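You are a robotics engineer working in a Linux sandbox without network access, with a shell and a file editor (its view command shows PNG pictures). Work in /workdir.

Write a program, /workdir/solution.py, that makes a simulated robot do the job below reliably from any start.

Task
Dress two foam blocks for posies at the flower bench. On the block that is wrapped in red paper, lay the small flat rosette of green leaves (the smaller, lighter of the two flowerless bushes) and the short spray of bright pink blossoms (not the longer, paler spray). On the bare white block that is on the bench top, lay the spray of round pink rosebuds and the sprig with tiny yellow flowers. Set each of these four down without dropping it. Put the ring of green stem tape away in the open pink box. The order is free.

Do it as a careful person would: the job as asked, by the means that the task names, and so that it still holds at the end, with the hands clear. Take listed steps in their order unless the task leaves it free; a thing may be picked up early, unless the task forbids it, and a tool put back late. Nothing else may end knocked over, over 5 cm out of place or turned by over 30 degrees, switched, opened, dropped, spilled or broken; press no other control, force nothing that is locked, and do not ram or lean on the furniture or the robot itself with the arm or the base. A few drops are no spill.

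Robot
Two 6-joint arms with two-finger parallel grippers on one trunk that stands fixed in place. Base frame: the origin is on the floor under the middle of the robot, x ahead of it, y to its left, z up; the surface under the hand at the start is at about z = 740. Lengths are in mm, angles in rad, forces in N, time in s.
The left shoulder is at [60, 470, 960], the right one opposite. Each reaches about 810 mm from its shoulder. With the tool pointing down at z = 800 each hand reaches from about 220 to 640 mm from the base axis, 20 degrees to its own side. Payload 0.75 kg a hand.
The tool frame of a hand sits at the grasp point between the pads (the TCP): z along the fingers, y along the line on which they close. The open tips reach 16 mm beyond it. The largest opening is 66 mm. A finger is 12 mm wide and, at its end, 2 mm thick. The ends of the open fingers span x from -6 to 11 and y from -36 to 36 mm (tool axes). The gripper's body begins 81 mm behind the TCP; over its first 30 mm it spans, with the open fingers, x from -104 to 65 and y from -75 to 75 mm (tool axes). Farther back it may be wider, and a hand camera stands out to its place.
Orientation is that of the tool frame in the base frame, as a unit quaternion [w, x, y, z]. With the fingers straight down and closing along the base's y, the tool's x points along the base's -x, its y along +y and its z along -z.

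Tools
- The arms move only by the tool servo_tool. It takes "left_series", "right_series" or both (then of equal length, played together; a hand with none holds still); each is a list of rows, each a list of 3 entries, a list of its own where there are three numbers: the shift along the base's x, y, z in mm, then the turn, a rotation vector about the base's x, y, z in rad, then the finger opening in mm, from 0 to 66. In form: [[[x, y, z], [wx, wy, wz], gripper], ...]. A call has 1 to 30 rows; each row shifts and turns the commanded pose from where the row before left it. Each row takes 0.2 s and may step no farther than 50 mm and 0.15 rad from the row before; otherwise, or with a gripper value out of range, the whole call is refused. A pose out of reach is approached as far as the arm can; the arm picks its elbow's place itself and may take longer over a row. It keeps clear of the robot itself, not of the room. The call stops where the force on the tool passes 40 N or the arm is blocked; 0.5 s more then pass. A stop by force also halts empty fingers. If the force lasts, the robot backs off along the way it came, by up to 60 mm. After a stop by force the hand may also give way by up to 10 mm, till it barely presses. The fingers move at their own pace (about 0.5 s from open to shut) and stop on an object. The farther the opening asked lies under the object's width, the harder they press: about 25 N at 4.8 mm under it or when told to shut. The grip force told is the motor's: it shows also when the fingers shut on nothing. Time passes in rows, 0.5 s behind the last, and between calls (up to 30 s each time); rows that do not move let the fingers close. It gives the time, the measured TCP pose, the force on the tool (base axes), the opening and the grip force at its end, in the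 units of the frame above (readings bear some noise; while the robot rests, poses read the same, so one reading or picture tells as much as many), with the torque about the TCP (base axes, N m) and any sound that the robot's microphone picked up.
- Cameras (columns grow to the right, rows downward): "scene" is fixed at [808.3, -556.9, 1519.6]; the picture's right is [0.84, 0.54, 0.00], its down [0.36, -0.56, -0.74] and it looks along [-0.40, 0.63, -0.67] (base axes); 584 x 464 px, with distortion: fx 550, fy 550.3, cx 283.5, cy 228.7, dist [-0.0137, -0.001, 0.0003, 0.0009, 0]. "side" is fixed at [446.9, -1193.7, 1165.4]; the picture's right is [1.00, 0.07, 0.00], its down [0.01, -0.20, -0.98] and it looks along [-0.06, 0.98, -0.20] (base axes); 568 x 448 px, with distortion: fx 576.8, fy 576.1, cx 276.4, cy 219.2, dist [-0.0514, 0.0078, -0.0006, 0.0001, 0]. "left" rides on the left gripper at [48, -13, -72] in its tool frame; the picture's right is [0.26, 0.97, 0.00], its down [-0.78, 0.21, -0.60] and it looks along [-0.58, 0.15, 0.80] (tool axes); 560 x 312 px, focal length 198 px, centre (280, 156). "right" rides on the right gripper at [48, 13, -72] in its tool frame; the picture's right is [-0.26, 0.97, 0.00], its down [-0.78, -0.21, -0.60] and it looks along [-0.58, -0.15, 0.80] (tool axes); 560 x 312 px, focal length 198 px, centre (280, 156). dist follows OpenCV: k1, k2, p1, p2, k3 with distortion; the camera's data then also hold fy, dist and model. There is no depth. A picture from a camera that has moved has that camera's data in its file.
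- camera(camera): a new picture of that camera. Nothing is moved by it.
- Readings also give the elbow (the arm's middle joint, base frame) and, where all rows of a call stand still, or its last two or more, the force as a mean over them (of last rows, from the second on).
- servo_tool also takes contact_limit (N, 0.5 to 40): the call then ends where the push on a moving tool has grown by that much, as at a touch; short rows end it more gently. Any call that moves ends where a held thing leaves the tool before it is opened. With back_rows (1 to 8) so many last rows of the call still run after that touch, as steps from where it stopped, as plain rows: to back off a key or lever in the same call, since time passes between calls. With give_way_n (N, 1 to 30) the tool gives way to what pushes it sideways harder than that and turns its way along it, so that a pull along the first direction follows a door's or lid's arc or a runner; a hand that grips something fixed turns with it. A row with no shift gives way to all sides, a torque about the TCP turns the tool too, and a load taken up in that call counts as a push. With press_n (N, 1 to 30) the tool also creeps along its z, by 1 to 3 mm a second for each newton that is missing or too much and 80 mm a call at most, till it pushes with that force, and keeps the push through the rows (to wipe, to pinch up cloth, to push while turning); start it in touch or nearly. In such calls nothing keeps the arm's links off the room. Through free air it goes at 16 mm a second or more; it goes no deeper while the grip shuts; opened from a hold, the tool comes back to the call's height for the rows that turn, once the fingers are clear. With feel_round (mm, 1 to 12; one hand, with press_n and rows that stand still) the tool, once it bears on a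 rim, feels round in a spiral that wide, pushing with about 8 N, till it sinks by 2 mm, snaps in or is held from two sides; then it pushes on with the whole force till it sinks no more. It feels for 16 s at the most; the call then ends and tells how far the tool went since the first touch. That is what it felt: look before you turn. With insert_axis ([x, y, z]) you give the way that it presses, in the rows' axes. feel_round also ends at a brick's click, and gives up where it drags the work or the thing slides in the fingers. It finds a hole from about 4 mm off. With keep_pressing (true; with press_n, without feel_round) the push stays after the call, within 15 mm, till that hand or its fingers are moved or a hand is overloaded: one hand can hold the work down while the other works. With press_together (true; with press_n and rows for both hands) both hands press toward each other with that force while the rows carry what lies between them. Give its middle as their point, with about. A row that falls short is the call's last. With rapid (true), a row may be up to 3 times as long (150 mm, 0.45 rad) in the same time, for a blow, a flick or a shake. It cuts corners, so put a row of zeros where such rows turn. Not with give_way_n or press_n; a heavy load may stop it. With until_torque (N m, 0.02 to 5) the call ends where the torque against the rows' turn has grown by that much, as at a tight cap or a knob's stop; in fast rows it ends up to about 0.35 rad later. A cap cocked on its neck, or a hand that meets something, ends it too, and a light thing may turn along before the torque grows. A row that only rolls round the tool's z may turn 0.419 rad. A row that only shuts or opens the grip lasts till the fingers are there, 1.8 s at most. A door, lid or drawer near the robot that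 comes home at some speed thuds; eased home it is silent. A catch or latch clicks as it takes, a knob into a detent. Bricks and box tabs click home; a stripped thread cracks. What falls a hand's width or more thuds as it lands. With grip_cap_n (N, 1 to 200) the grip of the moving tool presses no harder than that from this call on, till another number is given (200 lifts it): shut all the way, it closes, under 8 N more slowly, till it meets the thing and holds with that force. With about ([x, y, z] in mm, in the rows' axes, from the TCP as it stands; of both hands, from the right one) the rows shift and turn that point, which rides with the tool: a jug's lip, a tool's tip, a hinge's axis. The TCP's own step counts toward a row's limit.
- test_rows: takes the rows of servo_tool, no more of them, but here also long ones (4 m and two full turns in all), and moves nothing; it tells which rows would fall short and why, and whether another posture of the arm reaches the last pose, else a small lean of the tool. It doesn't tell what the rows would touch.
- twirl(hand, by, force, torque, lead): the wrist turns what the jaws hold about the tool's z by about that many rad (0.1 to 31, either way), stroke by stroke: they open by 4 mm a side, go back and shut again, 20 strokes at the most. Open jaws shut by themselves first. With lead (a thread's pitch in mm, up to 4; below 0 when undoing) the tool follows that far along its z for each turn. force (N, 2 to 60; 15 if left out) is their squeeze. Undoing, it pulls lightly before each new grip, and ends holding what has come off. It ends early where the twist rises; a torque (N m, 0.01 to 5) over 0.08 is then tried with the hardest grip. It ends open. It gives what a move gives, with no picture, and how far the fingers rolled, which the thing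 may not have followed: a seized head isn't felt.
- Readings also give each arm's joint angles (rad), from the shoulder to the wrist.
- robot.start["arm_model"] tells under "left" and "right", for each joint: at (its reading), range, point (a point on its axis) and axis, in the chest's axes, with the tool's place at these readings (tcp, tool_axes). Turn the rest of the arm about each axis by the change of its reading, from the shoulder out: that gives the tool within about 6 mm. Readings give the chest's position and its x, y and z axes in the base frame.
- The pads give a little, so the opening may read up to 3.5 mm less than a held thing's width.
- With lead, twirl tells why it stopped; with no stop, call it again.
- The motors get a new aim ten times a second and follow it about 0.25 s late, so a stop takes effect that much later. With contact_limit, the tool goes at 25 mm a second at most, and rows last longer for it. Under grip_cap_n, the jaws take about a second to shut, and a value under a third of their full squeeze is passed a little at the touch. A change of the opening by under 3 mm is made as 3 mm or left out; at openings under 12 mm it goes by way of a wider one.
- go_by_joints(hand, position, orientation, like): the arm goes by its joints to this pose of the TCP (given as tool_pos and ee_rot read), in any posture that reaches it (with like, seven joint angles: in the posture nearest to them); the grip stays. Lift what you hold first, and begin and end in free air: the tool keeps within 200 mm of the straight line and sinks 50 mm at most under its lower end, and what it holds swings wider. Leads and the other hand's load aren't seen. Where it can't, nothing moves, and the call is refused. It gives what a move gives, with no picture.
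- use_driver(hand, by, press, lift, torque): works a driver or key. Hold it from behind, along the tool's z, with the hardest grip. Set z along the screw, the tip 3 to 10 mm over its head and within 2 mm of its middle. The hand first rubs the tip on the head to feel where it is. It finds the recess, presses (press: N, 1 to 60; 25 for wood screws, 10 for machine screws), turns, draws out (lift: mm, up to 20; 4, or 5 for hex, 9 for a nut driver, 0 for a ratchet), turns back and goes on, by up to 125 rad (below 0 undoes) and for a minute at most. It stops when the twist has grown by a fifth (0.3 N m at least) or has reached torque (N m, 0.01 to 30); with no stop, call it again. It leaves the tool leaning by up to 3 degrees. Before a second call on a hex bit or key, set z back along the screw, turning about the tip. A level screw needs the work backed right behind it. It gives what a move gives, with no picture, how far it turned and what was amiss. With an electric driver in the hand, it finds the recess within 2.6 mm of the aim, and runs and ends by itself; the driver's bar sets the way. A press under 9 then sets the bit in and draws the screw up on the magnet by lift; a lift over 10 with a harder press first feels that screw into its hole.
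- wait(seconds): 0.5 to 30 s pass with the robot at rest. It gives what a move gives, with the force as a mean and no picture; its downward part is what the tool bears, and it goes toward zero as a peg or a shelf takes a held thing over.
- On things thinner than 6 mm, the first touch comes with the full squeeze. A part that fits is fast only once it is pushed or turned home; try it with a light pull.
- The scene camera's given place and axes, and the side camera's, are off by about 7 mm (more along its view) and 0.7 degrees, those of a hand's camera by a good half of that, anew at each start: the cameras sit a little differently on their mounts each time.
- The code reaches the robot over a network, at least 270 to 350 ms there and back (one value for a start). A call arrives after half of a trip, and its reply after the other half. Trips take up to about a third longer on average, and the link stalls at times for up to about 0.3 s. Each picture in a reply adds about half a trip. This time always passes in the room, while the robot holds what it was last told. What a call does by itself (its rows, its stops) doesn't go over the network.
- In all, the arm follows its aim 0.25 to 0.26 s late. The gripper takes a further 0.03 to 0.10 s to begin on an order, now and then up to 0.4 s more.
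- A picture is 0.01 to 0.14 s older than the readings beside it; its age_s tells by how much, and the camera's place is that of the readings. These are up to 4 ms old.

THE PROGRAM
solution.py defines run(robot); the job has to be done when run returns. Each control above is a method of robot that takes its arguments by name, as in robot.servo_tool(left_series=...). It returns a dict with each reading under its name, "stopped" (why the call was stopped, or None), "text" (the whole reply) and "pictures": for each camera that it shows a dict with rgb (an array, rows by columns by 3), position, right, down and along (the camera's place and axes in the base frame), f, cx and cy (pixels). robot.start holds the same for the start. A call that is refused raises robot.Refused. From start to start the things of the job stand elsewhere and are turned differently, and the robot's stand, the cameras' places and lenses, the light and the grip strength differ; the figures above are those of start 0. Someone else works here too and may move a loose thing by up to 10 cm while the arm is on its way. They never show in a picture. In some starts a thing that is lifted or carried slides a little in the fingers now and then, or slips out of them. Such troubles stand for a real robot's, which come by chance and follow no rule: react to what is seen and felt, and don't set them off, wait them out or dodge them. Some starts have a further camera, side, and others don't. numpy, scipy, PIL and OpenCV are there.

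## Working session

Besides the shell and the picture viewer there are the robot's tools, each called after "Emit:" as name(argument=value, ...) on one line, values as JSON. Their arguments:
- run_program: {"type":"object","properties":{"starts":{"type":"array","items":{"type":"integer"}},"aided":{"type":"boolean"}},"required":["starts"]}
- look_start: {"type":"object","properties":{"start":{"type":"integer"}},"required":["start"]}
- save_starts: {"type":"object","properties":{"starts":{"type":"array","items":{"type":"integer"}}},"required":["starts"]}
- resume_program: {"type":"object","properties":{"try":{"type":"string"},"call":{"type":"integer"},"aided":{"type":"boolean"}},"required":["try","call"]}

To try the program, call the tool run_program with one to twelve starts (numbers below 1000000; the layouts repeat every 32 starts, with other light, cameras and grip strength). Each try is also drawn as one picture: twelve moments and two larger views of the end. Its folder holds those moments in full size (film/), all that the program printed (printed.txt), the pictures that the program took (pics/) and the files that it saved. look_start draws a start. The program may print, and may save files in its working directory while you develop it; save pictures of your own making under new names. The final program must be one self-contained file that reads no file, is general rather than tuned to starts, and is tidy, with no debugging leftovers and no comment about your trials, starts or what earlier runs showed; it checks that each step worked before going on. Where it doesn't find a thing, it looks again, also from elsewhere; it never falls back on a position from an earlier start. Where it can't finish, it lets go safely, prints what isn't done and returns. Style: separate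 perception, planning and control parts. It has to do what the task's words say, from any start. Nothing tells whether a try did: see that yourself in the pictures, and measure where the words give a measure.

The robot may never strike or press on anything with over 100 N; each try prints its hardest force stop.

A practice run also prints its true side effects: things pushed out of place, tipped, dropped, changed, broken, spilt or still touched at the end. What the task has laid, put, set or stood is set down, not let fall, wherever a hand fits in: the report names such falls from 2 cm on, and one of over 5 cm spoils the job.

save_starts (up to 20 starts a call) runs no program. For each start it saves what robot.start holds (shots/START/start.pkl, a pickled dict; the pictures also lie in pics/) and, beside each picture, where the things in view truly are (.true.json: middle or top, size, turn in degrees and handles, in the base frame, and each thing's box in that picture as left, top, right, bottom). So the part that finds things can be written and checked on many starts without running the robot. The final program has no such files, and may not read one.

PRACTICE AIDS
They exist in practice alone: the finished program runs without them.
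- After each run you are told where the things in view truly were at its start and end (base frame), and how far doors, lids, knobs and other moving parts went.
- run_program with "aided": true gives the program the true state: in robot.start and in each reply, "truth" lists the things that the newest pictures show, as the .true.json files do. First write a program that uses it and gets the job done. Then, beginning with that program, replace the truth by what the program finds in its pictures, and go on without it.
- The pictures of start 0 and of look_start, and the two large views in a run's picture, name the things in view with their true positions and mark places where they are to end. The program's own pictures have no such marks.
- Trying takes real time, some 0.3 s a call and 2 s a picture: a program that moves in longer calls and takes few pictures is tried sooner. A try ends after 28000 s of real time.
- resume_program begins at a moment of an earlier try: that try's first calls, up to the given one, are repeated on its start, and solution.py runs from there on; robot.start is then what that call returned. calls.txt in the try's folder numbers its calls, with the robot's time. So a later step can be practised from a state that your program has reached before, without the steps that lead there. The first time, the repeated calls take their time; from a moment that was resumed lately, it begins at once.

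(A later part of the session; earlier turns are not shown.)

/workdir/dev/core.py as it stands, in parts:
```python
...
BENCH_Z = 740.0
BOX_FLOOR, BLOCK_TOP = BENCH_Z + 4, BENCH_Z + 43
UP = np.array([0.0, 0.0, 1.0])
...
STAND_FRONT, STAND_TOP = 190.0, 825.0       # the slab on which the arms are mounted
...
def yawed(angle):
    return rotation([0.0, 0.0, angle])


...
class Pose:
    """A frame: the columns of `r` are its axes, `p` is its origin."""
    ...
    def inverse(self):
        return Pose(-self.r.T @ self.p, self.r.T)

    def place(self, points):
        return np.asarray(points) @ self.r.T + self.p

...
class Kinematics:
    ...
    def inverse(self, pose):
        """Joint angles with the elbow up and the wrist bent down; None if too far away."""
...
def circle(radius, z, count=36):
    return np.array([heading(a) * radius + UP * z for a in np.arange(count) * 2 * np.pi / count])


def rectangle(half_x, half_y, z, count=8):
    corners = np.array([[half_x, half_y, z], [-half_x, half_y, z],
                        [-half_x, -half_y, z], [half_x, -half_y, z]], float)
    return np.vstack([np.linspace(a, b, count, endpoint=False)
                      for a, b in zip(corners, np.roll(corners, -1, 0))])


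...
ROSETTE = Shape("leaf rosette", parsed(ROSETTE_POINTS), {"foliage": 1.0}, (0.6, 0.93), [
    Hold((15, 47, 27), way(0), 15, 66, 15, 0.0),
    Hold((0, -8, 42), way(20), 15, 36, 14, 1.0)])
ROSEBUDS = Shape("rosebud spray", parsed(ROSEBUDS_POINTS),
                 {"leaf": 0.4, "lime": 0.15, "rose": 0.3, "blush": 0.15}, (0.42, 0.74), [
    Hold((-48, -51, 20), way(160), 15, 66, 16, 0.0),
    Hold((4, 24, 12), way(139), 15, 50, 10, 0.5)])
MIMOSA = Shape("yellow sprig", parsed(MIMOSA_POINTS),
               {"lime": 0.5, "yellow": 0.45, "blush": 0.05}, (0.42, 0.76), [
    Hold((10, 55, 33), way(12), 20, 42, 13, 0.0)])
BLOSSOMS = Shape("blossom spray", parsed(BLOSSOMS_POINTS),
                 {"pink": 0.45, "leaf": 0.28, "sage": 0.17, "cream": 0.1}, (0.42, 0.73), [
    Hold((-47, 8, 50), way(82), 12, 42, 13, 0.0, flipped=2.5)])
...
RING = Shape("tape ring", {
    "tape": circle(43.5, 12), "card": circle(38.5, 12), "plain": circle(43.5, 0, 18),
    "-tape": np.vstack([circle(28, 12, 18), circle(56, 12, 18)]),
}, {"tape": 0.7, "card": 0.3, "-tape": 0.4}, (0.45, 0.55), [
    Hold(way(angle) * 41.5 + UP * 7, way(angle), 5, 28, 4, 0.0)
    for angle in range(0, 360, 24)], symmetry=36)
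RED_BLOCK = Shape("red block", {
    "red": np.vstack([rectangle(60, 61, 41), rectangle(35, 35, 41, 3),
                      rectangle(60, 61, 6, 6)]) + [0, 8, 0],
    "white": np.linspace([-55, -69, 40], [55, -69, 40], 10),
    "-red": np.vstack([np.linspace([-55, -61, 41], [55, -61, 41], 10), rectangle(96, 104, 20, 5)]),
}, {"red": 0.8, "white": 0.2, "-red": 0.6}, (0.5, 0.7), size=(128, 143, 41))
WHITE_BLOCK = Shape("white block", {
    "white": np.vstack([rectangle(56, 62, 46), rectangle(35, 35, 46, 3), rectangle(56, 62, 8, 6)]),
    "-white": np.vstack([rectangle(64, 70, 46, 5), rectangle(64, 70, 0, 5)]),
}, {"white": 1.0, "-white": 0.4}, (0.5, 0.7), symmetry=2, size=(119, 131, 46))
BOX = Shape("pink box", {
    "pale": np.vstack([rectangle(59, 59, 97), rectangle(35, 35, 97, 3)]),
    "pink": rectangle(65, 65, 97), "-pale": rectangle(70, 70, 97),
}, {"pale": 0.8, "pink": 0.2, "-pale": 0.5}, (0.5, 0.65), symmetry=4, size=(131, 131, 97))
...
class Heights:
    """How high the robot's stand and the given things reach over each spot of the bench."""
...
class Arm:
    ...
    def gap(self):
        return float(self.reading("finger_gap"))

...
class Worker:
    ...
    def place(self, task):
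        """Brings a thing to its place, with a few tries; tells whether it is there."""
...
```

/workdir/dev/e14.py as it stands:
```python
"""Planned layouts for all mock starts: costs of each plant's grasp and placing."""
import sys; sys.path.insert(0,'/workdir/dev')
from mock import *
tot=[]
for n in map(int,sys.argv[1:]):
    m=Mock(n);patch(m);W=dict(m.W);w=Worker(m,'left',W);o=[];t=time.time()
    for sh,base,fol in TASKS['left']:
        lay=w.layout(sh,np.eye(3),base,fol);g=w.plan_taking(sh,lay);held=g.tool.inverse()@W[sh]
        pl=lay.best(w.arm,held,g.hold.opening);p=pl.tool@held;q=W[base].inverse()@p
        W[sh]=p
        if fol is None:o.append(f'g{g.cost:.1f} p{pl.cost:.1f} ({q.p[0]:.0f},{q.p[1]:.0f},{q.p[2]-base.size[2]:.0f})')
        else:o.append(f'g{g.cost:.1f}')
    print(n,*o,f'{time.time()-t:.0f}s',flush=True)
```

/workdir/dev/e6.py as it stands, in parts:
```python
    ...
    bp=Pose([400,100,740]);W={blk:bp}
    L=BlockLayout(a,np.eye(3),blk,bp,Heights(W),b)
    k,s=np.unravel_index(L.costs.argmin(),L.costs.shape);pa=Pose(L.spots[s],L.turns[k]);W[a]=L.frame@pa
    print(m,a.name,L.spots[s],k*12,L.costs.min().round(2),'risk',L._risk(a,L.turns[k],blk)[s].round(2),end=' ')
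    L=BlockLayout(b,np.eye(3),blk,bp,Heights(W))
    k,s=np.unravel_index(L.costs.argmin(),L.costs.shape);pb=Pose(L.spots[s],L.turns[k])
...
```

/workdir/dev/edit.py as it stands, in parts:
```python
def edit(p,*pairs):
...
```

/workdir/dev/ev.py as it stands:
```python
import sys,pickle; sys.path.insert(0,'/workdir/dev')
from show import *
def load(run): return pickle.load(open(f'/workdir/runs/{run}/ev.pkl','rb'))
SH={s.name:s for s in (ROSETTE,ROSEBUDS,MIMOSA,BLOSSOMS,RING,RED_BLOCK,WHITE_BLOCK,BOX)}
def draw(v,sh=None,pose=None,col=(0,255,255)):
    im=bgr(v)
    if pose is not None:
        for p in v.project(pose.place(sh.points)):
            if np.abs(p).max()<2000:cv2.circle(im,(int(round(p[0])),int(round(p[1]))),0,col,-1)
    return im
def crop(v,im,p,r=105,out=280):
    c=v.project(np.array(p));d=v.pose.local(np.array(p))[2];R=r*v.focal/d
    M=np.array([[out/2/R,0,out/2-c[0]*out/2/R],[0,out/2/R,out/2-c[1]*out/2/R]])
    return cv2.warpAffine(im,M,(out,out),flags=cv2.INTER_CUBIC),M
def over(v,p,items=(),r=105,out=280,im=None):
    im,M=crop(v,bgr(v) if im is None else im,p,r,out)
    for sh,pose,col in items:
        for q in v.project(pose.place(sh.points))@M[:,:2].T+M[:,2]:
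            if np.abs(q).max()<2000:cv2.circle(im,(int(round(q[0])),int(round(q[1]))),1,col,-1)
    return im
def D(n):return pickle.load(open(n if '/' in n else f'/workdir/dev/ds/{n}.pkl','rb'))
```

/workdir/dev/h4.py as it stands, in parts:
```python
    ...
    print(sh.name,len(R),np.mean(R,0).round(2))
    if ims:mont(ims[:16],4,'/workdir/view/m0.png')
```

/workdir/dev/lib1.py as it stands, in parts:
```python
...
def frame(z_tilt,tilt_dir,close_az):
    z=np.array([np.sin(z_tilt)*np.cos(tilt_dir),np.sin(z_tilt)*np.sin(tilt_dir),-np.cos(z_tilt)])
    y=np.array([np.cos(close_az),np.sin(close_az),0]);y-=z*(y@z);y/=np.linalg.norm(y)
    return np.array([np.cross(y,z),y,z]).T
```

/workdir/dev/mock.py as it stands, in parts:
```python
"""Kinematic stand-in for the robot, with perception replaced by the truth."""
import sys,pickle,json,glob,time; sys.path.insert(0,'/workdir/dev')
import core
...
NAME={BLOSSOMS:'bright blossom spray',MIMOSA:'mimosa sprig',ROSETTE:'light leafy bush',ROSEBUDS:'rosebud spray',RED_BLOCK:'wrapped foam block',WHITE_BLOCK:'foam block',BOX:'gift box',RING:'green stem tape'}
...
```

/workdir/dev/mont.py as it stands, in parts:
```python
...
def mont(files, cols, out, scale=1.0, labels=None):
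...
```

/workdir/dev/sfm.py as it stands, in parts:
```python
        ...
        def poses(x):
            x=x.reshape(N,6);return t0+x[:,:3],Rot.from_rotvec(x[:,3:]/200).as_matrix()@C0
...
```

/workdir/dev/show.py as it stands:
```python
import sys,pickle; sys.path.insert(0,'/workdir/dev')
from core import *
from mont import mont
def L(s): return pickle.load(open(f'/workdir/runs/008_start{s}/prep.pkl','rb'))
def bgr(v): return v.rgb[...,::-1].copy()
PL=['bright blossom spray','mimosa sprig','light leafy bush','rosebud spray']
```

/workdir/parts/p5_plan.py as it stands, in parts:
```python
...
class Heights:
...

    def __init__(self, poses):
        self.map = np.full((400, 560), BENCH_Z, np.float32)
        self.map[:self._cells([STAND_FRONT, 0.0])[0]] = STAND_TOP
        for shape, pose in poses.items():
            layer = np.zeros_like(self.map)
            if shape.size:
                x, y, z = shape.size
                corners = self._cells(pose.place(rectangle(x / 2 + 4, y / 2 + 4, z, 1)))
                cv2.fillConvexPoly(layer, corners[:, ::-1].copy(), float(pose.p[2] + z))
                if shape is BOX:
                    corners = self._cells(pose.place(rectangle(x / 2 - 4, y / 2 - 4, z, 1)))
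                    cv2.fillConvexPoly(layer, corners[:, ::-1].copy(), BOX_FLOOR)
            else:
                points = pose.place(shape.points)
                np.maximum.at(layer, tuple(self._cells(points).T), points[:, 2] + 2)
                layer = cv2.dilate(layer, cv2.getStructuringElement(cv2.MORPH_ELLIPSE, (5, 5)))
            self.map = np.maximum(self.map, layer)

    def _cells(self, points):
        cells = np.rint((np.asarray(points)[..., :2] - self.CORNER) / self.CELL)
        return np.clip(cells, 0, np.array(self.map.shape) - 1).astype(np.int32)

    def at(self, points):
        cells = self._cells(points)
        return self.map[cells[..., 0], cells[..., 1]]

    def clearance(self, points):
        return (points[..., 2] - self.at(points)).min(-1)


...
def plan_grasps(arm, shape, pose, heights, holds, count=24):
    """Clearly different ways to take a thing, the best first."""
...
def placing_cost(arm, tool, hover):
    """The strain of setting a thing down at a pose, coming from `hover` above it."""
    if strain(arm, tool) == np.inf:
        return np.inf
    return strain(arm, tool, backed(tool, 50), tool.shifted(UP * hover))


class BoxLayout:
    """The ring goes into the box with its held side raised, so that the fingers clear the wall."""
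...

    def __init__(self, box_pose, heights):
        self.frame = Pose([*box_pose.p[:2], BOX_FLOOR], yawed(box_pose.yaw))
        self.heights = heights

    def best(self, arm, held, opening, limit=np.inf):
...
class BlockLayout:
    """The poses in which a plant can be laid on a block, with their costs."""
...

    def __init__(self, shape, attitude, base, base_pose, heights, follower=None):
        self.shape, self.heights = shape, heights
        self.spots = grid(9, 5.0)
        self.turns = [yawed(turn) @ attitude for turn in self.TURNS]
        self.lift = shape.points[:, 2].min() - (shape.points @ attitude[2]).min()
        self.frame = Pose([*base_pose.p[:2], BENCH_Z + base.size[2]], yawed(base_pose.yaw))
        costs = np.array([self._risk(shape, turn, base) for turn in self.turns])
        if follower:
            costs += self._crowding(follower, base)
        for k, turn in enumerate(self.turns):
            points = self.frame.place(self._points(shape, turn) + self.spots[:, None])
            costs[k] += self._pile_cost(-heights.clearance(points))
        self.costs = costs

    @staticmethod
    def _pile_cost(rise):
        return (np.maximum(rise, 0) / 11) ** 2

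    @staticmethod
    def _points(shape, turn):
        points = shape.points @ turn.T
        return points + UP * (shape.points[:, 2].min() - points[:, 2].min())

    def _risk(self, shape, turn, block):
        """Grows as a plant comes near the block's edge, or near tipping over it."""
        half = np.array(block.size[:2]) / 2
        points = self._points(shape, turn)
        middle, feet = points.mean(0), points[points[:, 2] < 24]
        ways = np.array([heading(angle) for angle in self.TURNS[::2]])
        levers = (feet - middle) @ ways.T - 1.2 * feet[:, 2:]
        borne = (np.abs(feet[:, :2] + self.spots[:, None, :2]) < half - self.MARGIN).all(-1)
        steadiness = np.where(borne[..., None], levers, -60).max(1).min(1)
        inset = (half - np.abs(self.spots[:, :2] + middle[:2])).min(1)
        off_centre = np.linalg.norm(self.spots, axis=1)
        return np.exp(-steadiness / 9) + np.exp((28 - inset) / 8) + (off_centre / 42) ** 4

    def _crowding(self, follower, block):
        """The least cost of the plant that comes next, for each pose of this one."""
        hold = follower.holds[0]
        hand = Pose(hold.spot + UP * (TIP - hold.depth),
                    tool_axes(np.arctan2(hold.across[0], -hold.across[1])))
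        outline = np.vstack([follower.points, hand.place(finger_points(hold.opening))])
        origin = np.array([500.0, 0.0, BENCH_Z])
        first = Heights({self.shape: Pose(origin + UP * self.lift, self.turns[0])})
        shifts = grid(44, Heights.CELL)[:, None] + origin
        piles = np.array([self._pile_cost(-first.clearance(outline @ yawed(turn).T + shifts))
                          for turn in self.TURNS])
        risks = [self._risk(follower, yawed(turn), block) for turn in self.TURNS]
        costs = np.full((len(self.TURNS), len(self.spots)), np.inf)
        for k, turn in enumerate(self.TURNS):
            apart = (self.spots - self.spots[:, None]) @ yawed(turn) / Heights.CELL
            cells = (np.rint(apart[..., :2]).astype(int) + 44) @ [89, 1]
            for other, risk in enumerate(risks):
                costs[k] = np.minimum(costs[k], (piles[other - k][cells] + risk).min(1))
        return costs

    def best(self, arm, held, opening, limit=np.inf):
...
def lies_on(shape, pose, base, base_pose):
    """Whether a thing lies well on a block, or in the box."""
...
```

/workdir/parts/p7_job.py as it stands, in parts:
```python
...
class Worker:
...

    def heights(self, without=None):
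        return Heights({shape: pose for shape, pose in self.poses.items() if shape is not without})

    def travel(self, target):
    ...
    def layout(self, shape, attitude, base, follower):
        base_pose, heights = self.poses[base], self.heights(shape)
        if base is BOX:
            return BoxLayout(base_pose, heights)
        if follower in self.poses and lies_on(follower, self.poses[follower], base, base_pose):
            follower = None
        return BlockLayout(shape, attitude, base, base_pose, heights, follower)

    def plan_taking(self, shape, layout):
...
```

```bash
cd /workdir; export OMP_NUM_THREADS=1; cat > dev/e15.py <<'E'
import sys,glob,re; sys.path.insert(0,'/workdir/dev')
from ev import *
from mock import NAME
R=[]
for d in sorted(glob.glob('/workdir/runs/01[578]_*/log.txt')+glob.glob('/workdir/runs/02[24]_*/log.txt')):
    run=d.split('/')[-2];L=open(d).read().split('\n')
    try:E=load(run)
    except Exception:continue
    for i,l in enumerate(L):
        m=re.match(r' *(\d+) t\d+ let go gap(\S+) (\S+) plan (\S+) y(\S+)',l)
        if not m:continue
        nx=[k for k in L[i:] if 'PLACED' in k]
        if not nx:continue
        sh,first,base=(ROSEBUDS,MIMOSA,WHITE_BLOCK) if 'rosebud' in nx[0] else (ROSETTE,BLOSSOMS,RED_BLOCK) if 'rosette' in nx[0] else (None,)*3
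        if sh is None or 'true' not in nx[0]:continue
        n=int(m[1]);e=[e for e in E if e[0]=='identify' and e[1]<n][-1];P=e[6]['poses']
        if first.name not in P or P[first.name].p[2]<765:continue
        t=[float(x) for x in m[3].split(',')];p=[float(x) for x in m[4].split(',')]
        fin=nx[0].split('true')[1].split();z=float(fin[0].split(',')[2])
        B=P[base.name];R.append(dict(run=run,name=sh.name,first=B.inverse()@P[first.name],pose=Pose([p[0],p[1],base.size[2]],yawed(np.radians(float(m[5])))),planz=p[2]-base.size[2],rel=t,z=z,tilt=float(fin[1][1:]),gap=float(m[2]),fin=[float(x) for x in fin[0].split(',')]))
pickle.dump(R,open('/workdir/dev/second.pkl','wb'));print(len(R))
E
python3 dev/e15.py; cat > dev/e16.py <<'E'
import sys; sys.path.insert(0,'/workdir/dev')
from ev import *
R=pickle.load(open('/workdir/dev/second.pkl','rb'));S=1.3
def P(p):return (int(140+p[0]*S),int(140-p[1]*S))
def dr(im,pts,ring=False):
    for p in pts[np.argsort(pts[:,2])]:
        c=cv2.applyColorMap(np.uint8([[np.clip(p[2]*4.5,0,255)]]),cv2.COLORMAP_TURBO)[0,0].tolist()
        cv2.circle(im,P(p),3 if ring else 2,c,1 if ring else -1)
sh,first,blk=(ROSEBUDS,MIMOSA,WHITE_BLOCK) if sys.argv[1]=='b' else (ROSETTE,BLOSSOMS,RED_BLOCK)
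R=sorted([r for r in R if r['name']==sh.name],key=lambda r:r['z']);print([(r['z'],round(np.degrees(r['pose'].yaw))) for r in R]);ims=[]
for r in R[:4]+R[-8:]:
    im=np.zeros((280,280,3),np.uint8);h=np.array(blk.size)/2;cv2.rectangle(im,P(-h),P(h),(120,120,120),1)
    dr(im,r['first'].place(first.points)-UP*blk.size[2]);dr(im,r['pose'].place(sh.points)-UP*blk.size[2],True)
    cv2.putText(im,f"{r['run']} z{r['z']:.0f} p{r['planz']:.0f}",(2,12),0,.45,(255,255,255));ims.append(im)
mont(ims,4,'/workdir/view/m0.png')
E
python3 dev/e16.py b
```

```text
60
[(35.0, 132), (36.0, 84), (37.0, 84), (37.0, 84), (37.0, 84), (37.0, 84), (38.0, 108), (38.0, 84), (38.0, -60), (39.0, -60), (39.0, 144), (39.0, 84), (39.0, -60), (39.0, 84), (39.0, 84), (41.0, 84), (44.0, -72), (45.0, -60), (46.0, -60), (47.0, -60), (52.0, -36), (52.0, -24), (53.0, 60), (55.0, -24), (56.0, 43), (56.0, -84), (57.0, -24), (65.0, 19), (74.0, 63)]
```

View /workdir/view/m0.png

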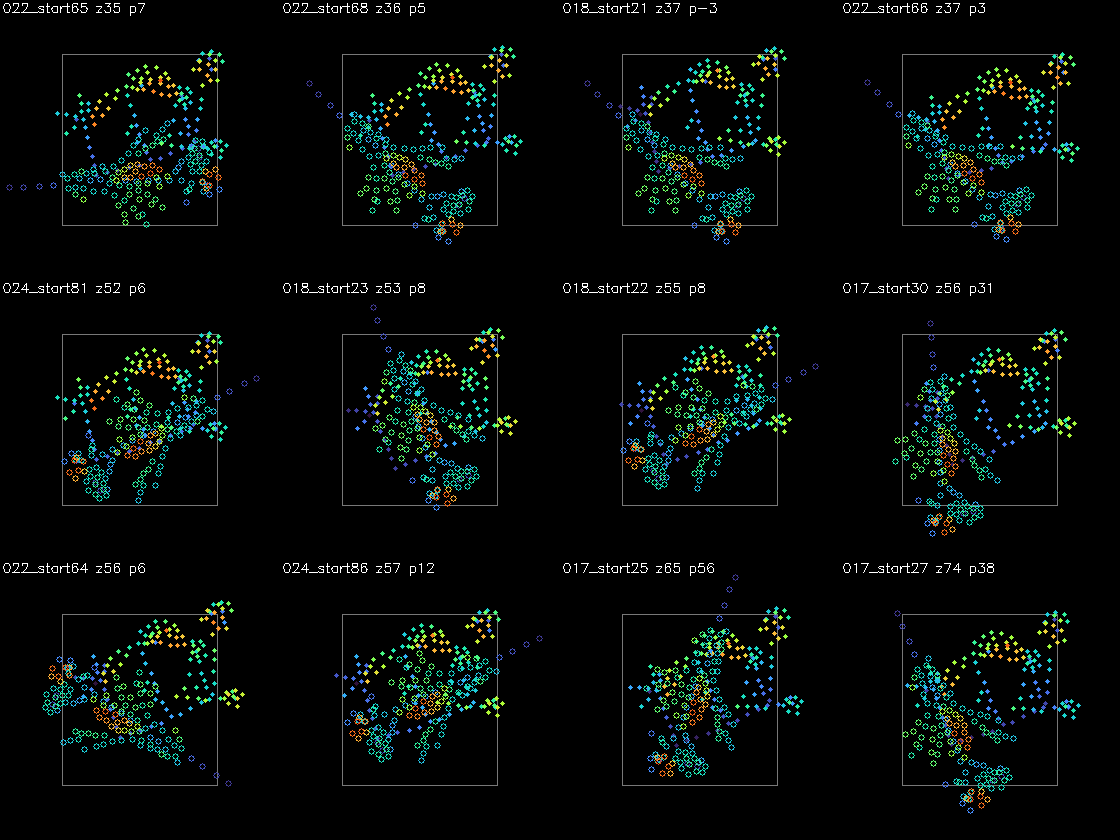

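```bash
cd /workdir; export OMP_NUM_THREADS=1; cat > dev/e17.py <<'E'
import sys; sys.path.insert(0,'/workdir/dev')
from ev import *
R=pickle.load(open('/workdir/dev/second.pkl','rb'))
for sh,first,blk in((ROSEBUDS,MIMOSA,WHITE_BLOCK),(ROSETTE,BLOSSOMS,RED_BLOCK)):
    B=Pose([400,100,740]);X=[];top=740+blk.size[2]
    for r in R:
        if r['name']!=sh.name or r['planz']>20 or r['first'].r[2,2]<.95:continue
        f=B@r['first'];flat=Pose([*(f.place(first.middle)-yawed(f.yaw)@first.middle)[:2],top],yawed(f.yaw));P=(B@r['pose']).place(sh.points);row=[r['z']]
        for g in(f,flat):
            H=Heights({blk:B,first:g});h=H.at(P);c=P[:,2]-h;over=(Heights({first:g}).at(P)>741)
            row+=[-c.min(),over.mean(),(over*np.clip(1-c/25,0,None)).mean(),(over*np.clip(1-c/15,0,None)).mean()]
        X.append(row)
    X=np.array(X);print(sh.name,len(X),np.corrcoef(X.T)[0,1:].round(2))
    print(' | '.join(f'{x[0]:.0f}: {x[1]:.0f} {x[2]:.2f} {x[5]:.0f} {x[7]:.2f}' for x in X[np.argsort(X[:,0])]))
E
python3 dev/e17.py
```

```text
rosebud spray 25 [-0.09  0.57  0.63  0.66 -0.06  0.59  0.64  0.66]
35: 13 0.31 23 0.28 | 36: 6 0.34 5 0.20 | 37: 13 0.31 16 0.19 | 37: 27 0.35 26 0.21 | 37: 21 0.38 26 0.25 | 37: 21 0.37 26 0.24 | 38: 23 0.36 26 0.22 | 38: 9 0.38 25 0.31 | 38: 12 0.37 16 0.27 | 39: 3 0.30 8 0.16 | 39: 1 0.32 6 0.21 | 39: 23 0.35 26 0.23 | 39: 14 0.36 26 0.24 | 39: 24 0.40 32 0.30 | 41: -2 0.33 5 0.20 | 44: 10 0.39 16 0.31 | 45: 3 0.28 8 0.19 | 46: 28 0.30 34 0.20 | 47: 3 0.28 8 0.15 | 52: 18 0.48 34 0.46 | 52: 12 0.49 17 0.41 | 53: 14 0.45 19 0.40 | 55: 12 0.48 16 0.45 | 56: 12 0.31 16 0.22 | 57: 14 0.55 17 0.48
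leaf rosette 29 [0.15 0.58 0.58 0.49 0.37 0.58 0.63 0.61]
46: 59 0.01 62 0.02 | 46: 0 0.02 3 0.02 | 46: -2 0.00 -2 0.00 | 46: -2 0.00 -2 0.00 | 46: 2 0.02 5 0.02 | 46: 59 0.01 -2 0.00 | 46: 1 0.01 2 0.01 | 46: -2 0.00 46 0.01 | 47: 4 0.02 49 0.03 | 47: 46 0.02 49 0.02 | 47: 29 0.01 31 0.02 | 47: 4 0.05 7 0.03 | 47: 51 0.04 5 0.02 | 48: 3 0.04 5 0.04 | 48: 15 0.03 15 0.04 | 51: -2 0.00 -2 0.00 | 51: 39 0.04 51 0.05 | 52: -2 0.00 -2 0.00 | 52: -0 0.03 42 0.04 | 53: 62 0.04 63 0.04 | 53: 41 0.02 66 0.04 | 53: -2 0.01 -1 0.00 | 54: 2 0.03 46 0.05 | 54: 10 0.08 2 0.04 | 55: 64 0.05 66 0.09 | 55: 35 0.08 51 0.10 | 55: 2 0.12 43 0.12 | 55: 44 0.04 46 0.04 | 57: 20 0.04 21 0.04
```

```bash
cd /workdir; export OMP_NUM_THREADS=1; cat > /tmp/ed.py <<'E'
import sys; sys.path.insert(0,'/workdir/dev')
from edit import edit
edit('parts/p5_plan.py',
('''    def __init__(self, poses):
        self.map = np.full((400, 560), BENCH_Z, np.float32)
        self.map[:self._cells([STAND_FRONT, 0.0])[0]] = STAND_TOP
        for shape, pose in poses.items():
''','''    def __init__(self, poses, without=()):
        self.map = np.full((400, 560), BENCH_Z, np.float32)
        self.map[:self._cells([STAND_FRONT, 0.0])[0]] = STAND_TOP
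        for shape, pose in poses.items():
            if shape in without:
                continue
'''),
('''    def __init__(self, box_pose, heights):
        self.frame = Pose([*box_pose.p[:2], BOX_FLOOR], yawed(box_pose.yaw))
        self.heights = heights
''','''    def __init__(self, poses):
        self.frame = Pose([*poses[BOX].p[:2], BOX_FLOOR], yawed(poses[BOX].yaw))
        self.heights = Heights(poses, without=[RING])
'''),
('''    def __init__(self, shape, attitude, base, base_pose, heights, follower=None):
        self.shape, self.heights = shape, heights
''','''    def __init__(self, shape, attitude, base, poses, follower=None):
        self.shape, self.heights = shape, Heights(poses, without=[shape])
'''),
('''Pose([*base_pose.p[:2], BENCH_Z + base.size[2]], yawed(base_pose.yaw))''','''Pose([*poses[base].p[:2], BENCH_Z + base.size[2]], yawed(poses[base].yaw))'''),
('''        for k, turn in enumerate(self.turns):
            points = self.frame.place(self._points(shape, turn) + self.spots[:, None])
            costs[k] += self._pile_cost(-heights.clearance(points))
''','''        others = Heights(poses, without=[shape, base])
        for k, turn in enumerate(self.turns):
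            points = self.frame.place(self._points(shape, turn) + self.spots[:, None])
            costs[k] += self._pile_cost(points, others)
'''),
('''    def _pile_cost(rise):
        return (np.maximum(rise, 0) / 11) ** 2
''','''    def _pile_cost(points, others):
        """Grows with how deep, and how widely, a plant would lie in other things."""
        gaps = points[..., 2] - others.at(points)
        return (np.maximum(-gaps.min(-1), 0) / 11) ** 2 + 6 * np.clip(1 - gaps / 25, 0, 1).mean(-1)
'''),
('origin = np.array([500.0, 0.0, BENCH_Z])','origin = np.array([500.0, 0.0, BLOCK_TOP])'),
('self._pile_cost(-first.clearance(outline @ yawed(turn).T + shifts))','self._pile_cost(outline @ yawed(turn).T + shifts, first)'))
edit('parts/p7_job.py',
('''    def heights(self, without=None):
        return Heights({shape: pose for shape, pose in self.poses.items() if shape is not without})
''','''    def heights(self, *without):
        return Heights(self.poses, without)
'''),
('''        base_pose, heights = self.poses[base], self.heights(shape)
        if base is BOX:
            return BoxLayout(base_pose, heights)
        if follower in self.poses and lies_on(follower, self.poses[follower], base, base_pose):
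            follower = None
        return BlockLayout(shape, attitude, base, base_pose, heights, follower)
''','''        poses = self.poses
        if base is BOX:
            return BoxLayout(poses)
        if follower in poses and lies_on(follower, poses[follower], base, poses[base]):
            follower = None
        return BlockLayout(shape, attitude, base, poses, follower)
'''))
E
python3 /tmp/ed.py; sh dev/mk.sh; sed -i 's/L=BlockLayout(a,np.eye(3),blk,bp,Heights(W),b)/L=BlockLayout(a,np.eye(3),blk,W,b)/; s/L=BlockLayout(b,np.eye(3),blk,bp,Heights(W))/L=BlockLayout(b,np.eye(3),blk,W)/' dev/e6.py; python3 dev/e6.py "[17]"; python3 dev/e14.py 0 4 17 22 23 26
cat > dev/e18.py <<'E'
import sys; sys.path.insert(0,'/workdir/dev')
from ev import *
R=pickle.load(open('/workdir/dev/second.pkl','rb'))
for sh,first,blk in((ROSEBUDS,MIMOSA,WHITE_BLOCK),(ROSETTE,BLOSSOMS,RED_BLOCK)):
    B=Pose([400,100,740]);o=[]
    for r in sorted(R,key=lambda r:r['z']):
        if r['name']!=sh.name or r['planz']>20 or r['first'].r[2,2]<.95 or r['run']<'02':continue
        L=BlockLayout(sh,np.eye(3),blk,{blk:B,first:B@r['first']});k,s=np.unravel_index(L.costs.argmin(),L.costs.shape)
        k0=int(round(np.degrees(r['pose'].yaw)/12))%30;s0=np.linalg.norm(L.spots[:,:2]-r['pose'].p[:2],axis=1).argmin()
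        o.append(f"z{r['z']:.0f} {L.spots[s0][0]:.0f},{L.spots[s0][1]:.0f},{k0*12} c{L.costs[k0,s0]:.1f} > {L.spots[s][0]:.0f},{L.spots[s][1]:.0f},{k*12} c{L.costs.min():.1f}")
    print(' | '.join(o))
E
python3 dev/e18.py
```

```text
17 blossom spray [-5. 15.  0.] 300 2.56 risk 0.57 leaf rosette [ 35. -25.   0.] 108 2.38 risk 2.31
17 yellow sprig [-15. -25.   0.] 132 2.9 risk 1.21 rosebud spray [25.  0.  0.] 264 1.92 risk 0.98
0 g0.5 g0.0 p2.0 (20,-35,3) g0.8 g0.9 p2.1 (30,0,3) 8s
4 g0.8 g1.5 p4.2 (-35,40,0) g1.2 g0.7 p2.4 (-25,-5,3) 8s
17 g0.8 g0.6 p2.8 (-20,35,3) g1.1 g0.8 p1.8 (30,0,0) 10s
22 g0.8 g0.0 p2.0 (15,-35,3) g1.1 g0.8 p2.4 (10,-30,7) 9s
23 g0.8 g2.0 p2.1 (20,-35,3) g1.1 g0.8 p2.3 (-35,5,4) 9s
26 g0.5 g0.6 p2.5 (25,-35,0) g0.7 g0.9 p2.1 (30,0,3) 8s
z35 -20,-20,132 c3.6 > -20,-5,108 c2.3 | z36 -20,-5,84 c2.5 > -25,-5,108 c1.8 | z37 -20,-5,84 c2.4 > -20,-5,108 c2.3 | z37 -25,-5,84 c4.0 > -30,-5,84 c2.2 | z37 -20,0,84 c5.9 > -30,-5,84 c1.9 | z38 10,-20,300 c3.1 > 10,-25,300 c1.5 | z39 -30,-5,84 c2.1 > -30,-5,84 c2.1 | z39 10,-25,300 c1.5 > 10,-25,300 c1.5 | z39 -25,-5,84 c3.7 > -30,-5,84 c2.2 | z39 -30,-5,84 c2.6 > -30,-5,84 c2.6 | z44 5,-25,288 c2.8 > -25,-5,84 c1.8 | z45 15,-25,300 c1.5 > 10,-25,300 c1.4 | z47 10,-25,300 c8.5 > -25,-5,84 c1.6 | z52 25,-15,336 c3.3 > -20,-20,132 c2.9 | z56 -5,-30,276 c3.4 > -30,-5,84 c1.7 | z57 25,0,336 c4.1 > -30,-5,84 c2.5
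z46 20,-35,288 c1.9 > 20,-35,348 c1.8 | z46 -20,35,108 c1.8 > -20,35,108 c1.8 | z46 -30,35,168 c2.8 > -35,25,288 c2.3 | z46 -20,35,96 c2.0 > -20,30,108 c1.6 | z46 25,-40,264 c34.3 > 30,-35,96 c2.6 | z46 25,-35,288 c2.5 > 25,-35,288 c2.5 | z47 -15,40,96 c2.5 > -15,40,96 c2.5 | z47 20,-40,276 c2.7 > 25,-35,108 c2.6 | z47 20,-40,276 c9.8 > 25,-35,96 c2.2 | z47 25,-40,276 c3.3 > 20,-40,276 c2.8 | z51 15,-40,288 c15.4 > 25,-35,288 c2.4 | z52 25,-35,288 c2.5 > 35,-25,108 c2.4 | z53 -25,35,108 c39.9 > -35,30,288 c2.7 | z54 -10,35,96 c1.6 > -10,35,96 c1.6 | z55 -20,35,108 c5.0 > -25,40,156 c2.8 | z55 -20,30,108 c35.9 > -20,35,96 c2.0
```

View /workdir/view/m0.png

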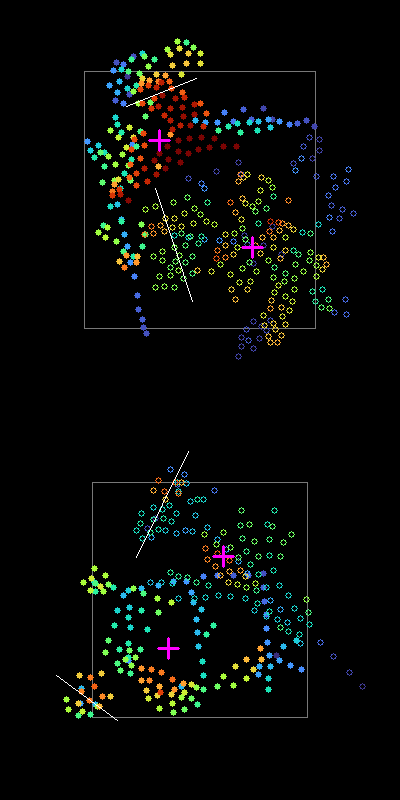

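```bash
cd /workdir; export OMP_NUM_THREADS=1; cat > /tmp/ed.py <<'E'
import sys; sys.path.insert(0,'/workdir/dev')
from edit import edit
edit('parts/p5_plan.py',
('''    def __init__(self, shape, attitude, base, poses, follower=None):
        self.shape, self.heights = shape, Heights(poses, without=[shape])
''','''    def __init__(self, shape, attitude, base, poses):
        self.shape, self.base, self.heights = shape, base, Heights(poses, without=[shape])
'''),
(('        costs = np.array([self._risk(shape, turn, base)','    @staticmethod\n    def _pile_cost'),
'''        others = Heights(poses, without=[shape, base])
        self.costs = np.array([self._risk(shape, turn) for turn in self.turns])
        for costs, turn in zip(self.costs, self.turns):
            points = self.frame.place(self._points(shape, turn) + self.spots[:, None])
            costs += self._pile_cost(points, others)

'''),
('6 * np.clip(1 - gaps / 25','5 * np.clip(1 - gaps / 25'),
('''    def _risk(self, shape, turn, block):''','''    def _risk(self, shape, turn):'''),
('''        half = np.array(block.size[:2]) / 2
        points = self._points(shape, turn)''','''        half = np.array(self.base.size[:2]) / 2
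        points = self._points(shape, turn)'''),
('''    def _crowding(self, follower, block):
        """The least cost of the plant that comes next, for each pose of this one."""
''','''    def _efforts(self, arm, shape, pose):
        """How hard it is to bring a plant from where it lies onto the block, for each turn."""
        grasps = plan_grasps(arm, shape, pose, self.heights, shape.holds[:1], count=10)
        moves = [Pose(self.frame.p, self.frame.r @ yawed(turn)) @ pose.inverse()
                 for turn in self.TURNS]
        return [min([4.0] + [grasp.cost + placing_cost(arm, move @ grasp.tool, self.HOVER)
                             for grasp in grasps]) for move in moves]

    def leave_room(self, arm, follower, pose):
        """Adds to each pose the least cost that it leaves for the plant that comes next."""
'''),
('''        risks = [self._risk(follower, yawed(turn), block) for turn in self.TURNS]
''','''        risks = [self._risk(follower, yawed(turn)) + effort
                 for turn, effort in zip(self.TURNS, self._efforts(arm, follower, pose))]
'''),
('''(piles[other - k][cells] + risk).min(1))
        return costs
''','''(piles[other - k][cells] + risk).min(1))
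        self.costs += costs
'''))
edit('parts/p7_job.py',
('''        if follower in poses and lies_on(follower, poses[follower], base, poses[base]):
            follower = None
        return BlockLayout(shape, attitude, base, poses, follower)
''','''        layout = BlockLayout(shape, attitude, base, poses)
        if follower in poses and not lies_on(follower, poses[follower], base, poses[base]):
            layout.leave_room(self.arm, follower, poses[follower])
        return layout
'''))
edit('dev/e14.py',("o.append(f'g{g.cost:.1f}')","o.append(f'g{g.cost:.1f} ({q.p[0]:.0f},{q.p[1]:.0f},y{np.degrees(q.yaw):.0f})')"),("{q.p[2]-base.size[2]:.0f})')","{q.p[2]-base.size[2]:.0f},y{np.degrees(q.yaw):.0f})')"))
E
python3 /tmp/ed.py; sh dev/mk.sh;python3 dev/e14.py $(seq 0 2 31) > /tmp/a.txt & python3 dev/e14.py $(seq 1 2 31) > /tmp/b.txt; wait; sort -n /tmp/a.txt /tmp/b.txt
```

```text
0 g0.5 (-5,15,y-60) g0.0 p2.0 (20,-35,3,y-72) g0.8 (-15,-25,y132) g0.9 p1.9 (30,0,3,y-96) 11s
1 g0.8 (-5,15,y-60) g0.0 p2.0 (20,-35,3,y-72) g1.1 (15,20,y-36) g0.9 p2.2 (-25,-5,3,y84) 12s
2 g0.8 (-5,15,y-60) g0.0 p2.5 (15,-40,3,y-72) g1.1 (-15,-25,y132) g0.9 p1.8 (30,-0,0,y-96) 11s
3 g0.8 (10,10,y-144) g0.0 p3.3 (-35,-35,0,y-120) g1.2 (15,20,y-36) g0.8 p2.2 (-25,-5,3,y84) 10s
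4 g0.8 (10,30,y168) g0.0 p1.6 (-20,-25,7,y156) g1.2 (15,20,y-36) g0.7 p2.2 (-25,-5,3,y84) 11s
5 g0.8 (5,-15,y120) g0.0 p2.5 (-25,35,0,y108) g1.1 (15,-20,y-156) g0.8 p2.2 (-35,5,4,y-168) 10s
6 g0.8 (-10,-10,y36) g0.0 p2.5 (35,25,0,y24) g1.1 (15,-20,y-156) g0.8 p2.2 (-35,5,5,y-168) 11s
7 g0.8 (5,-15,y120) g0.0 p2.6 (-25,35,0,y108) g1.1 (15,20,y-36) g0.8 p2.1 (-25,-5,3,y84) 10s
8 g0.8 (5,-15,y120) g0.0 p2.0 (-20,35,3,y108) g1.2 (-15,-25,y132) g0.8 p1.9 (30,0,3,y-96) 10s
9 g0.8 (5,-15,y120) g0.0 p2.6 (-25,35,-0,y108) g1.1 (15,-20,y-156) g0.8 p2.2 (-35,5,4,y-168) 11s
10 g0.8 (-5,15,y-60) g0.0 p2.0 (20,-35,3,y-72) g1.1 (15,20,y-36) g0.9 p2.3 (-30,-5,5,y84) 10s
11 g0.8 (-10,-10,y36) g0.0 p2.6 (35,25,0,y24) g1.2 (15,20,y-36) g0.9 p2.3 (-30,-5,5,y84) 10s
12 g0.8 (5,-15,y120) g0.0 p1.9 (-15,35,3,y108) g1.1 (-15,20,y24) g0.8 p2.1 (25,-10,9,y-0) 10s
13 g0.8 (-5,15,y-60) g0.0 p2.0 (20,-35,3,y-72) g1.1 (-15,20,y24) g1.2 p1.9 (30,-10,5,y-0) 10s
14 g0.8 (-5,15,y-60) g0.0 p2.0 (20,-35,3,y-72) g1.1 (-15,-25,y132) g0.9 p2.0 (30,5,0,y-96) 9s
15 g0.8 (5,-15,y120) g0.0 p2.0 (-20,35,3,y108) g1.2 (-15,-25,y132) g0.9 p1.8 (30,0,0,y-96) 9s
16 g0.8 (5,-15,y120) g0.0 p2.6 (-25,35,0,y108) g1.1 (-15,20,y24) g0.9 p2.3 (25,-10,9,y-0) 10s
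17 g0.8 (5,-15,y120) g0.6 p2.8 (-20,35,3,y108) g1.1 (-15,-25,y132) g0.8 p1.7 (30,0,0,y-96) 10s
18 g0.8 (-5,15,y-60) g0.0 p2.0 (20,-35,3,y-72) g1.2 (15,20,y-36) g0.8 p2.3 (-30,-5,5,y84) 10s
19 g0.8 (5,-15,y120) g0.0 p2.0 (-20,35,3,y108) g1.1 (-15,20,y24) g0.8 p2.1 (35,-10,6,y0) 10s
20 g0.5 (5,-15,y120) g0.2 p2.0 (-20,35,3,y108) g0.3 (-15,-25,y132) g1.1 p1.8 (25,-0,3,y-96) 10s
21 g0.7 (-5,15,y-60) g0.1 p2.0 (20,-35,3,y-72) g0.5 (-15,-25,y132) g0.8 p1.8 (30,0,1,y-96) 10s
22 g0.8 (-5,15,y-60) g0.0 p1.9 (15,-35,3,y-72) g1.2 (-15,-25,y132) g0.8 p1.8 (25,0,3,y-96) 10s
23 g0.8 (-5,15,y-60) g2.0 p2.1 (20,-35,3,y-72) g1.1 (15,-20,y-156) g0.8 p2.2 (-35,5,4,y-168) 11s
24 g0.8 (-5,15,y-60) g0.0 p2.4 (25,-35,0,y-72) g1.1 (-15,20,y24) g0.7 p2.0 (30,-10,7,y-0) 11s
25 g0.8 (-5,15,y-60) g0.6 p2.4 (25,-35,0,y-72) g1.0 (15,-20,y-156) g0.8 p2.3 (-35,5,6,y-168) 12s
26 g0.5 (-10,-10,y36) g0.5 p2.8 (35,30,0,y36) g0.7 (-15,-25,y132) g0.9 p1.9 (30,0,3,y-96) 11s
27 g0.5 (5,-15,y120) g0.2 p2.6 (-25,35,0,y108) g0.3 (15,20,y-36) g0.7 p2.2 (-25,-5,3,y84) 12s
28 g0.8 (-5,15,y-60) g0.0 p2.0 (20,-35,3,y-72) g1.2 (15,20,y-36) g0.8 p2.2 (-25,-5,3,y84) 11s
29 g0.8 (5,-15,y120) g0.0 p1.8 (-15,35,3,y108) g1.1 (-15,20,y24) g0.9 p2.3 (25,-10,9,y-0) 12s
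30 g0.8 (-5,15,y-60) g0.4 p2.5 (25,-35,0,y-72) g1.1 (15,-20,y-156) g0.8 p2.1 (-35,5,5,y-168) 11s
31 g0.8 (5,-15,y120) g0.0 p2.0 (-20,35,3,y108) g1.1 (-15,20,y24) g1.1 p2.0 (30,-10,6,y-0) 12s
```

```bash
cd /workdir; export OMP_NUM_THREADS=1; cat > /tmp/ed.py <<'E'
import sys; sys.path.insert(0,'/workdir/dev')
from edit import edit
edit('parts/p5_plan.py',
('''    def _efforts(self, arm, shape, pose):''','''    def _efforts(self, arm, shape, poses):'''),
('''        grasps = plan_grasps(arm, shape, pose, self.heights, shape.holds[:1], count=10)
''','''        pose = poses[shape]
        grasps = plan_grasps(arm, shape, pose, Heights(poses, without=[shape]), shape.holds[:1])
'''),
('def leave_room(self, arm, follower, pose):','def leave_room(self, arm, follower, poses):'),
('self._efforts(arm, follower, pose))','self._efforts(arm, follower, poses))'))
edit('parts/p7_job.py',('layout.leave_room(self.arm, follower, poses[follower])','layout.leave_room(self.arm, follower, poses)'))
E
python3 /tmp/ed.py; sh dev/mk.sh;python3 dev/e14.py $(seq 0 2 31) > /tmp/a.txt & python3 dev/e14.py $(seq 1 2 31) > /tmp/b.txt; wait; sort -n /tmp/a.txt /tmp/b.txt | sed 's/ g[0-9.]* (/ (/g'
```

```text
0 (-5,15,y-60) g0.0 p2.0 (20,-35,3,y-72) (-15,-25,y132) g0.9 p1.9 (30,0,3,y-96) 14s
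1 (-5,15,y-60) g0.0 p2.0 (20,-35,3,y-72) (15,20,y-36) g0.9 p2.2 (-25,-5,3,y84) 13s
2 (-5,15,y-60) g0.0 p2.5 (15,-40,3,y-72) (15,20,y-36) g0.8 p2.1 (-25,-5,3,y84) 14s
3 (10,10,y-144) g0.0 p3.3 (-35,-35,0,y-120) (15,20,y-36) g0.8 p2.2 (-25,-5,3,y84) 15s
4 (-10,-10,y48) g2.5 p2.2 (30,30,3,y36) (15,20,y-36) g0.7 p2.2 (-25,-5,3,y84) 12s
5 (5,-15,y120) g0.0 p2.5 (-25,35,0,y108) (15,-20,y-156) g0.8 p2.2 (-35,5,4,y-168) 14s
6 (-10,-10,y36) g0.0 p2.5 (35,25,0,y24) (15,-20,y-156) g0.8 p2.2 (-35,5,5,y-168) 11s
7 (5,-15,y120) g0.0 p2.6 (-25,35,0,y108) (-15,-25,y132) g0.7 p1.9 (30,0,2,y-96) 13s
8 (5,-15,y120) g0.0 p2.0 (-20,35,3,y108) (-15,-25,y132) g0.8 p1.9 (30,0,3,y-96) 12s
9 (5,-15,y120) g0.0 p2.6 (-25,35,-0,y108) (15,-20,y-156) g0.8 p2.2 (-35,5,4,y-168) 13s
10 (-5,15,y-60) g0.0 p2.0 (20,-35,3,y-72) (15,20,y-36) g0.9 p2.3 (-30,-5,5,y84) 13s
11 (-10,-10,y36) g0.0 p2.6 (35,25,0,y24) (15,20,y-36) g0.9 p2.3 (-30,-5,5,y84) 14s
12 (5,-15,y120) g0.0 p1.9 (-15,35,3,y108) (-15,20,y24) g0.8 p2.1 (25,-10,9,y-0) 13s
13 (-5,15,y-60) g0.0 p2.0 (20,-35,3,y-72) (15,-20,y-156) g0.8 p2.2 (-35,5,4,y-168) 14s
14 (-5,15,y-60) g0.0 p2.0 (20,-35,3,y-72) (-15,-25,y132) g0.9 p2.0 (30,5,0,y-96) 12s
15 (5,-15,y120) g0.0 p2.0 (-20,35,3,y108) (-15,-25,y132) g0.9 p1.8 (30,0,0,y-96) 13s
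16 (5,-15,y120) g0.0 p2.6 (-25,35,0,y108) (-15,20,y24) g0.9 p2.3 (25,-10,9,y-0) 13s
17 (5,-15,y120) g0.6 p2.8 (-20,35,3,y108) (-15,-25,y132) g0.8 p1.7 (30,0,0,y-96) 10s
18 (-5,15,y-60) g0.0 p2.0 (20,-35,3,y-72) (15,20,y-36) g0.8 p2.3 (-30,-5,5,y84) 12s
19 (5,-15,y120) g0.0 p2.0 (-20,35,3,y108) (15,-20,y-156) g0.8 p2.2 (-35,5,5,y-168) 10s
20 (5,-15,y120) g0.2 p2.0 (-20,35,3,y108) (15,20,y-36) g0.8 p2.3 (-30,-5,5,y84) 11s
21 (-5,15,y-60) g0.1 p2.0 (20,-35,3,y-72) (15,20,y-36) g0.8 p2.3 (-30,-5,5,y84) 11s
22 (-5,15,y-60) g0.0 p1.9 (15,-35,3,y-72) (-15,-25,y132) g0.8 p1.8 (25,0,3,y-96) 10s
23 (-5,15,y-60) g2.0 p2.1 (20,-35,3,y-72) (15,-20,y-156) g0.8 p2.2 (-35,5,4,y-168) 10s
24 (-5,15,y-60) g0.0 p2.4 (25,-35,0,y-72) (-15,20,y24) g0.7 p2.0 (30,-10,7,y-0) 10s
25 (-5,15,y-60) g0.6 p2.4 (25,-35,0,y-72) (15,-20,y-156) g0.8 p2.3 (-35,5,6,y-168) 10s
26 (-10,-10,y36) g0.5 p2.8 (35,30,0,y36) (15,20,y-36) g0.8 p2.3 (-30,-5,5,y84) 9s
27 (-5,15,y-60) g0.3 p2.5 (25,-35,0,y-72) (15,20,y-36) g0.7 p2.2 (-25,-5,3,y84) 9s
28 (-5,15,y-60) g0.0 p2.0 (20,-35,3,y-72) (-15,-25,y132) g0.8 p2.0 (30,5,0,y-96) 9s
29 (5,-15,y120) g0.0 p1.8 (-15,35,3,y108) (-15,20,y24) g0.9 p2.3 (25,-10,9,y-0) 9s
30 (-5,15,y-60) g0.4 p2.5 (25,-35,0,y-72) (15,-20,y-156) g0.8 p2.1 (-35,5,5,y-168) 9s
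31 (5,-15,y120) g0.0 p2.0 (-20,35,3,y108) (15,-20,y-156) g0.8 p2.2 (-35,5,4,y-168) 9s
```

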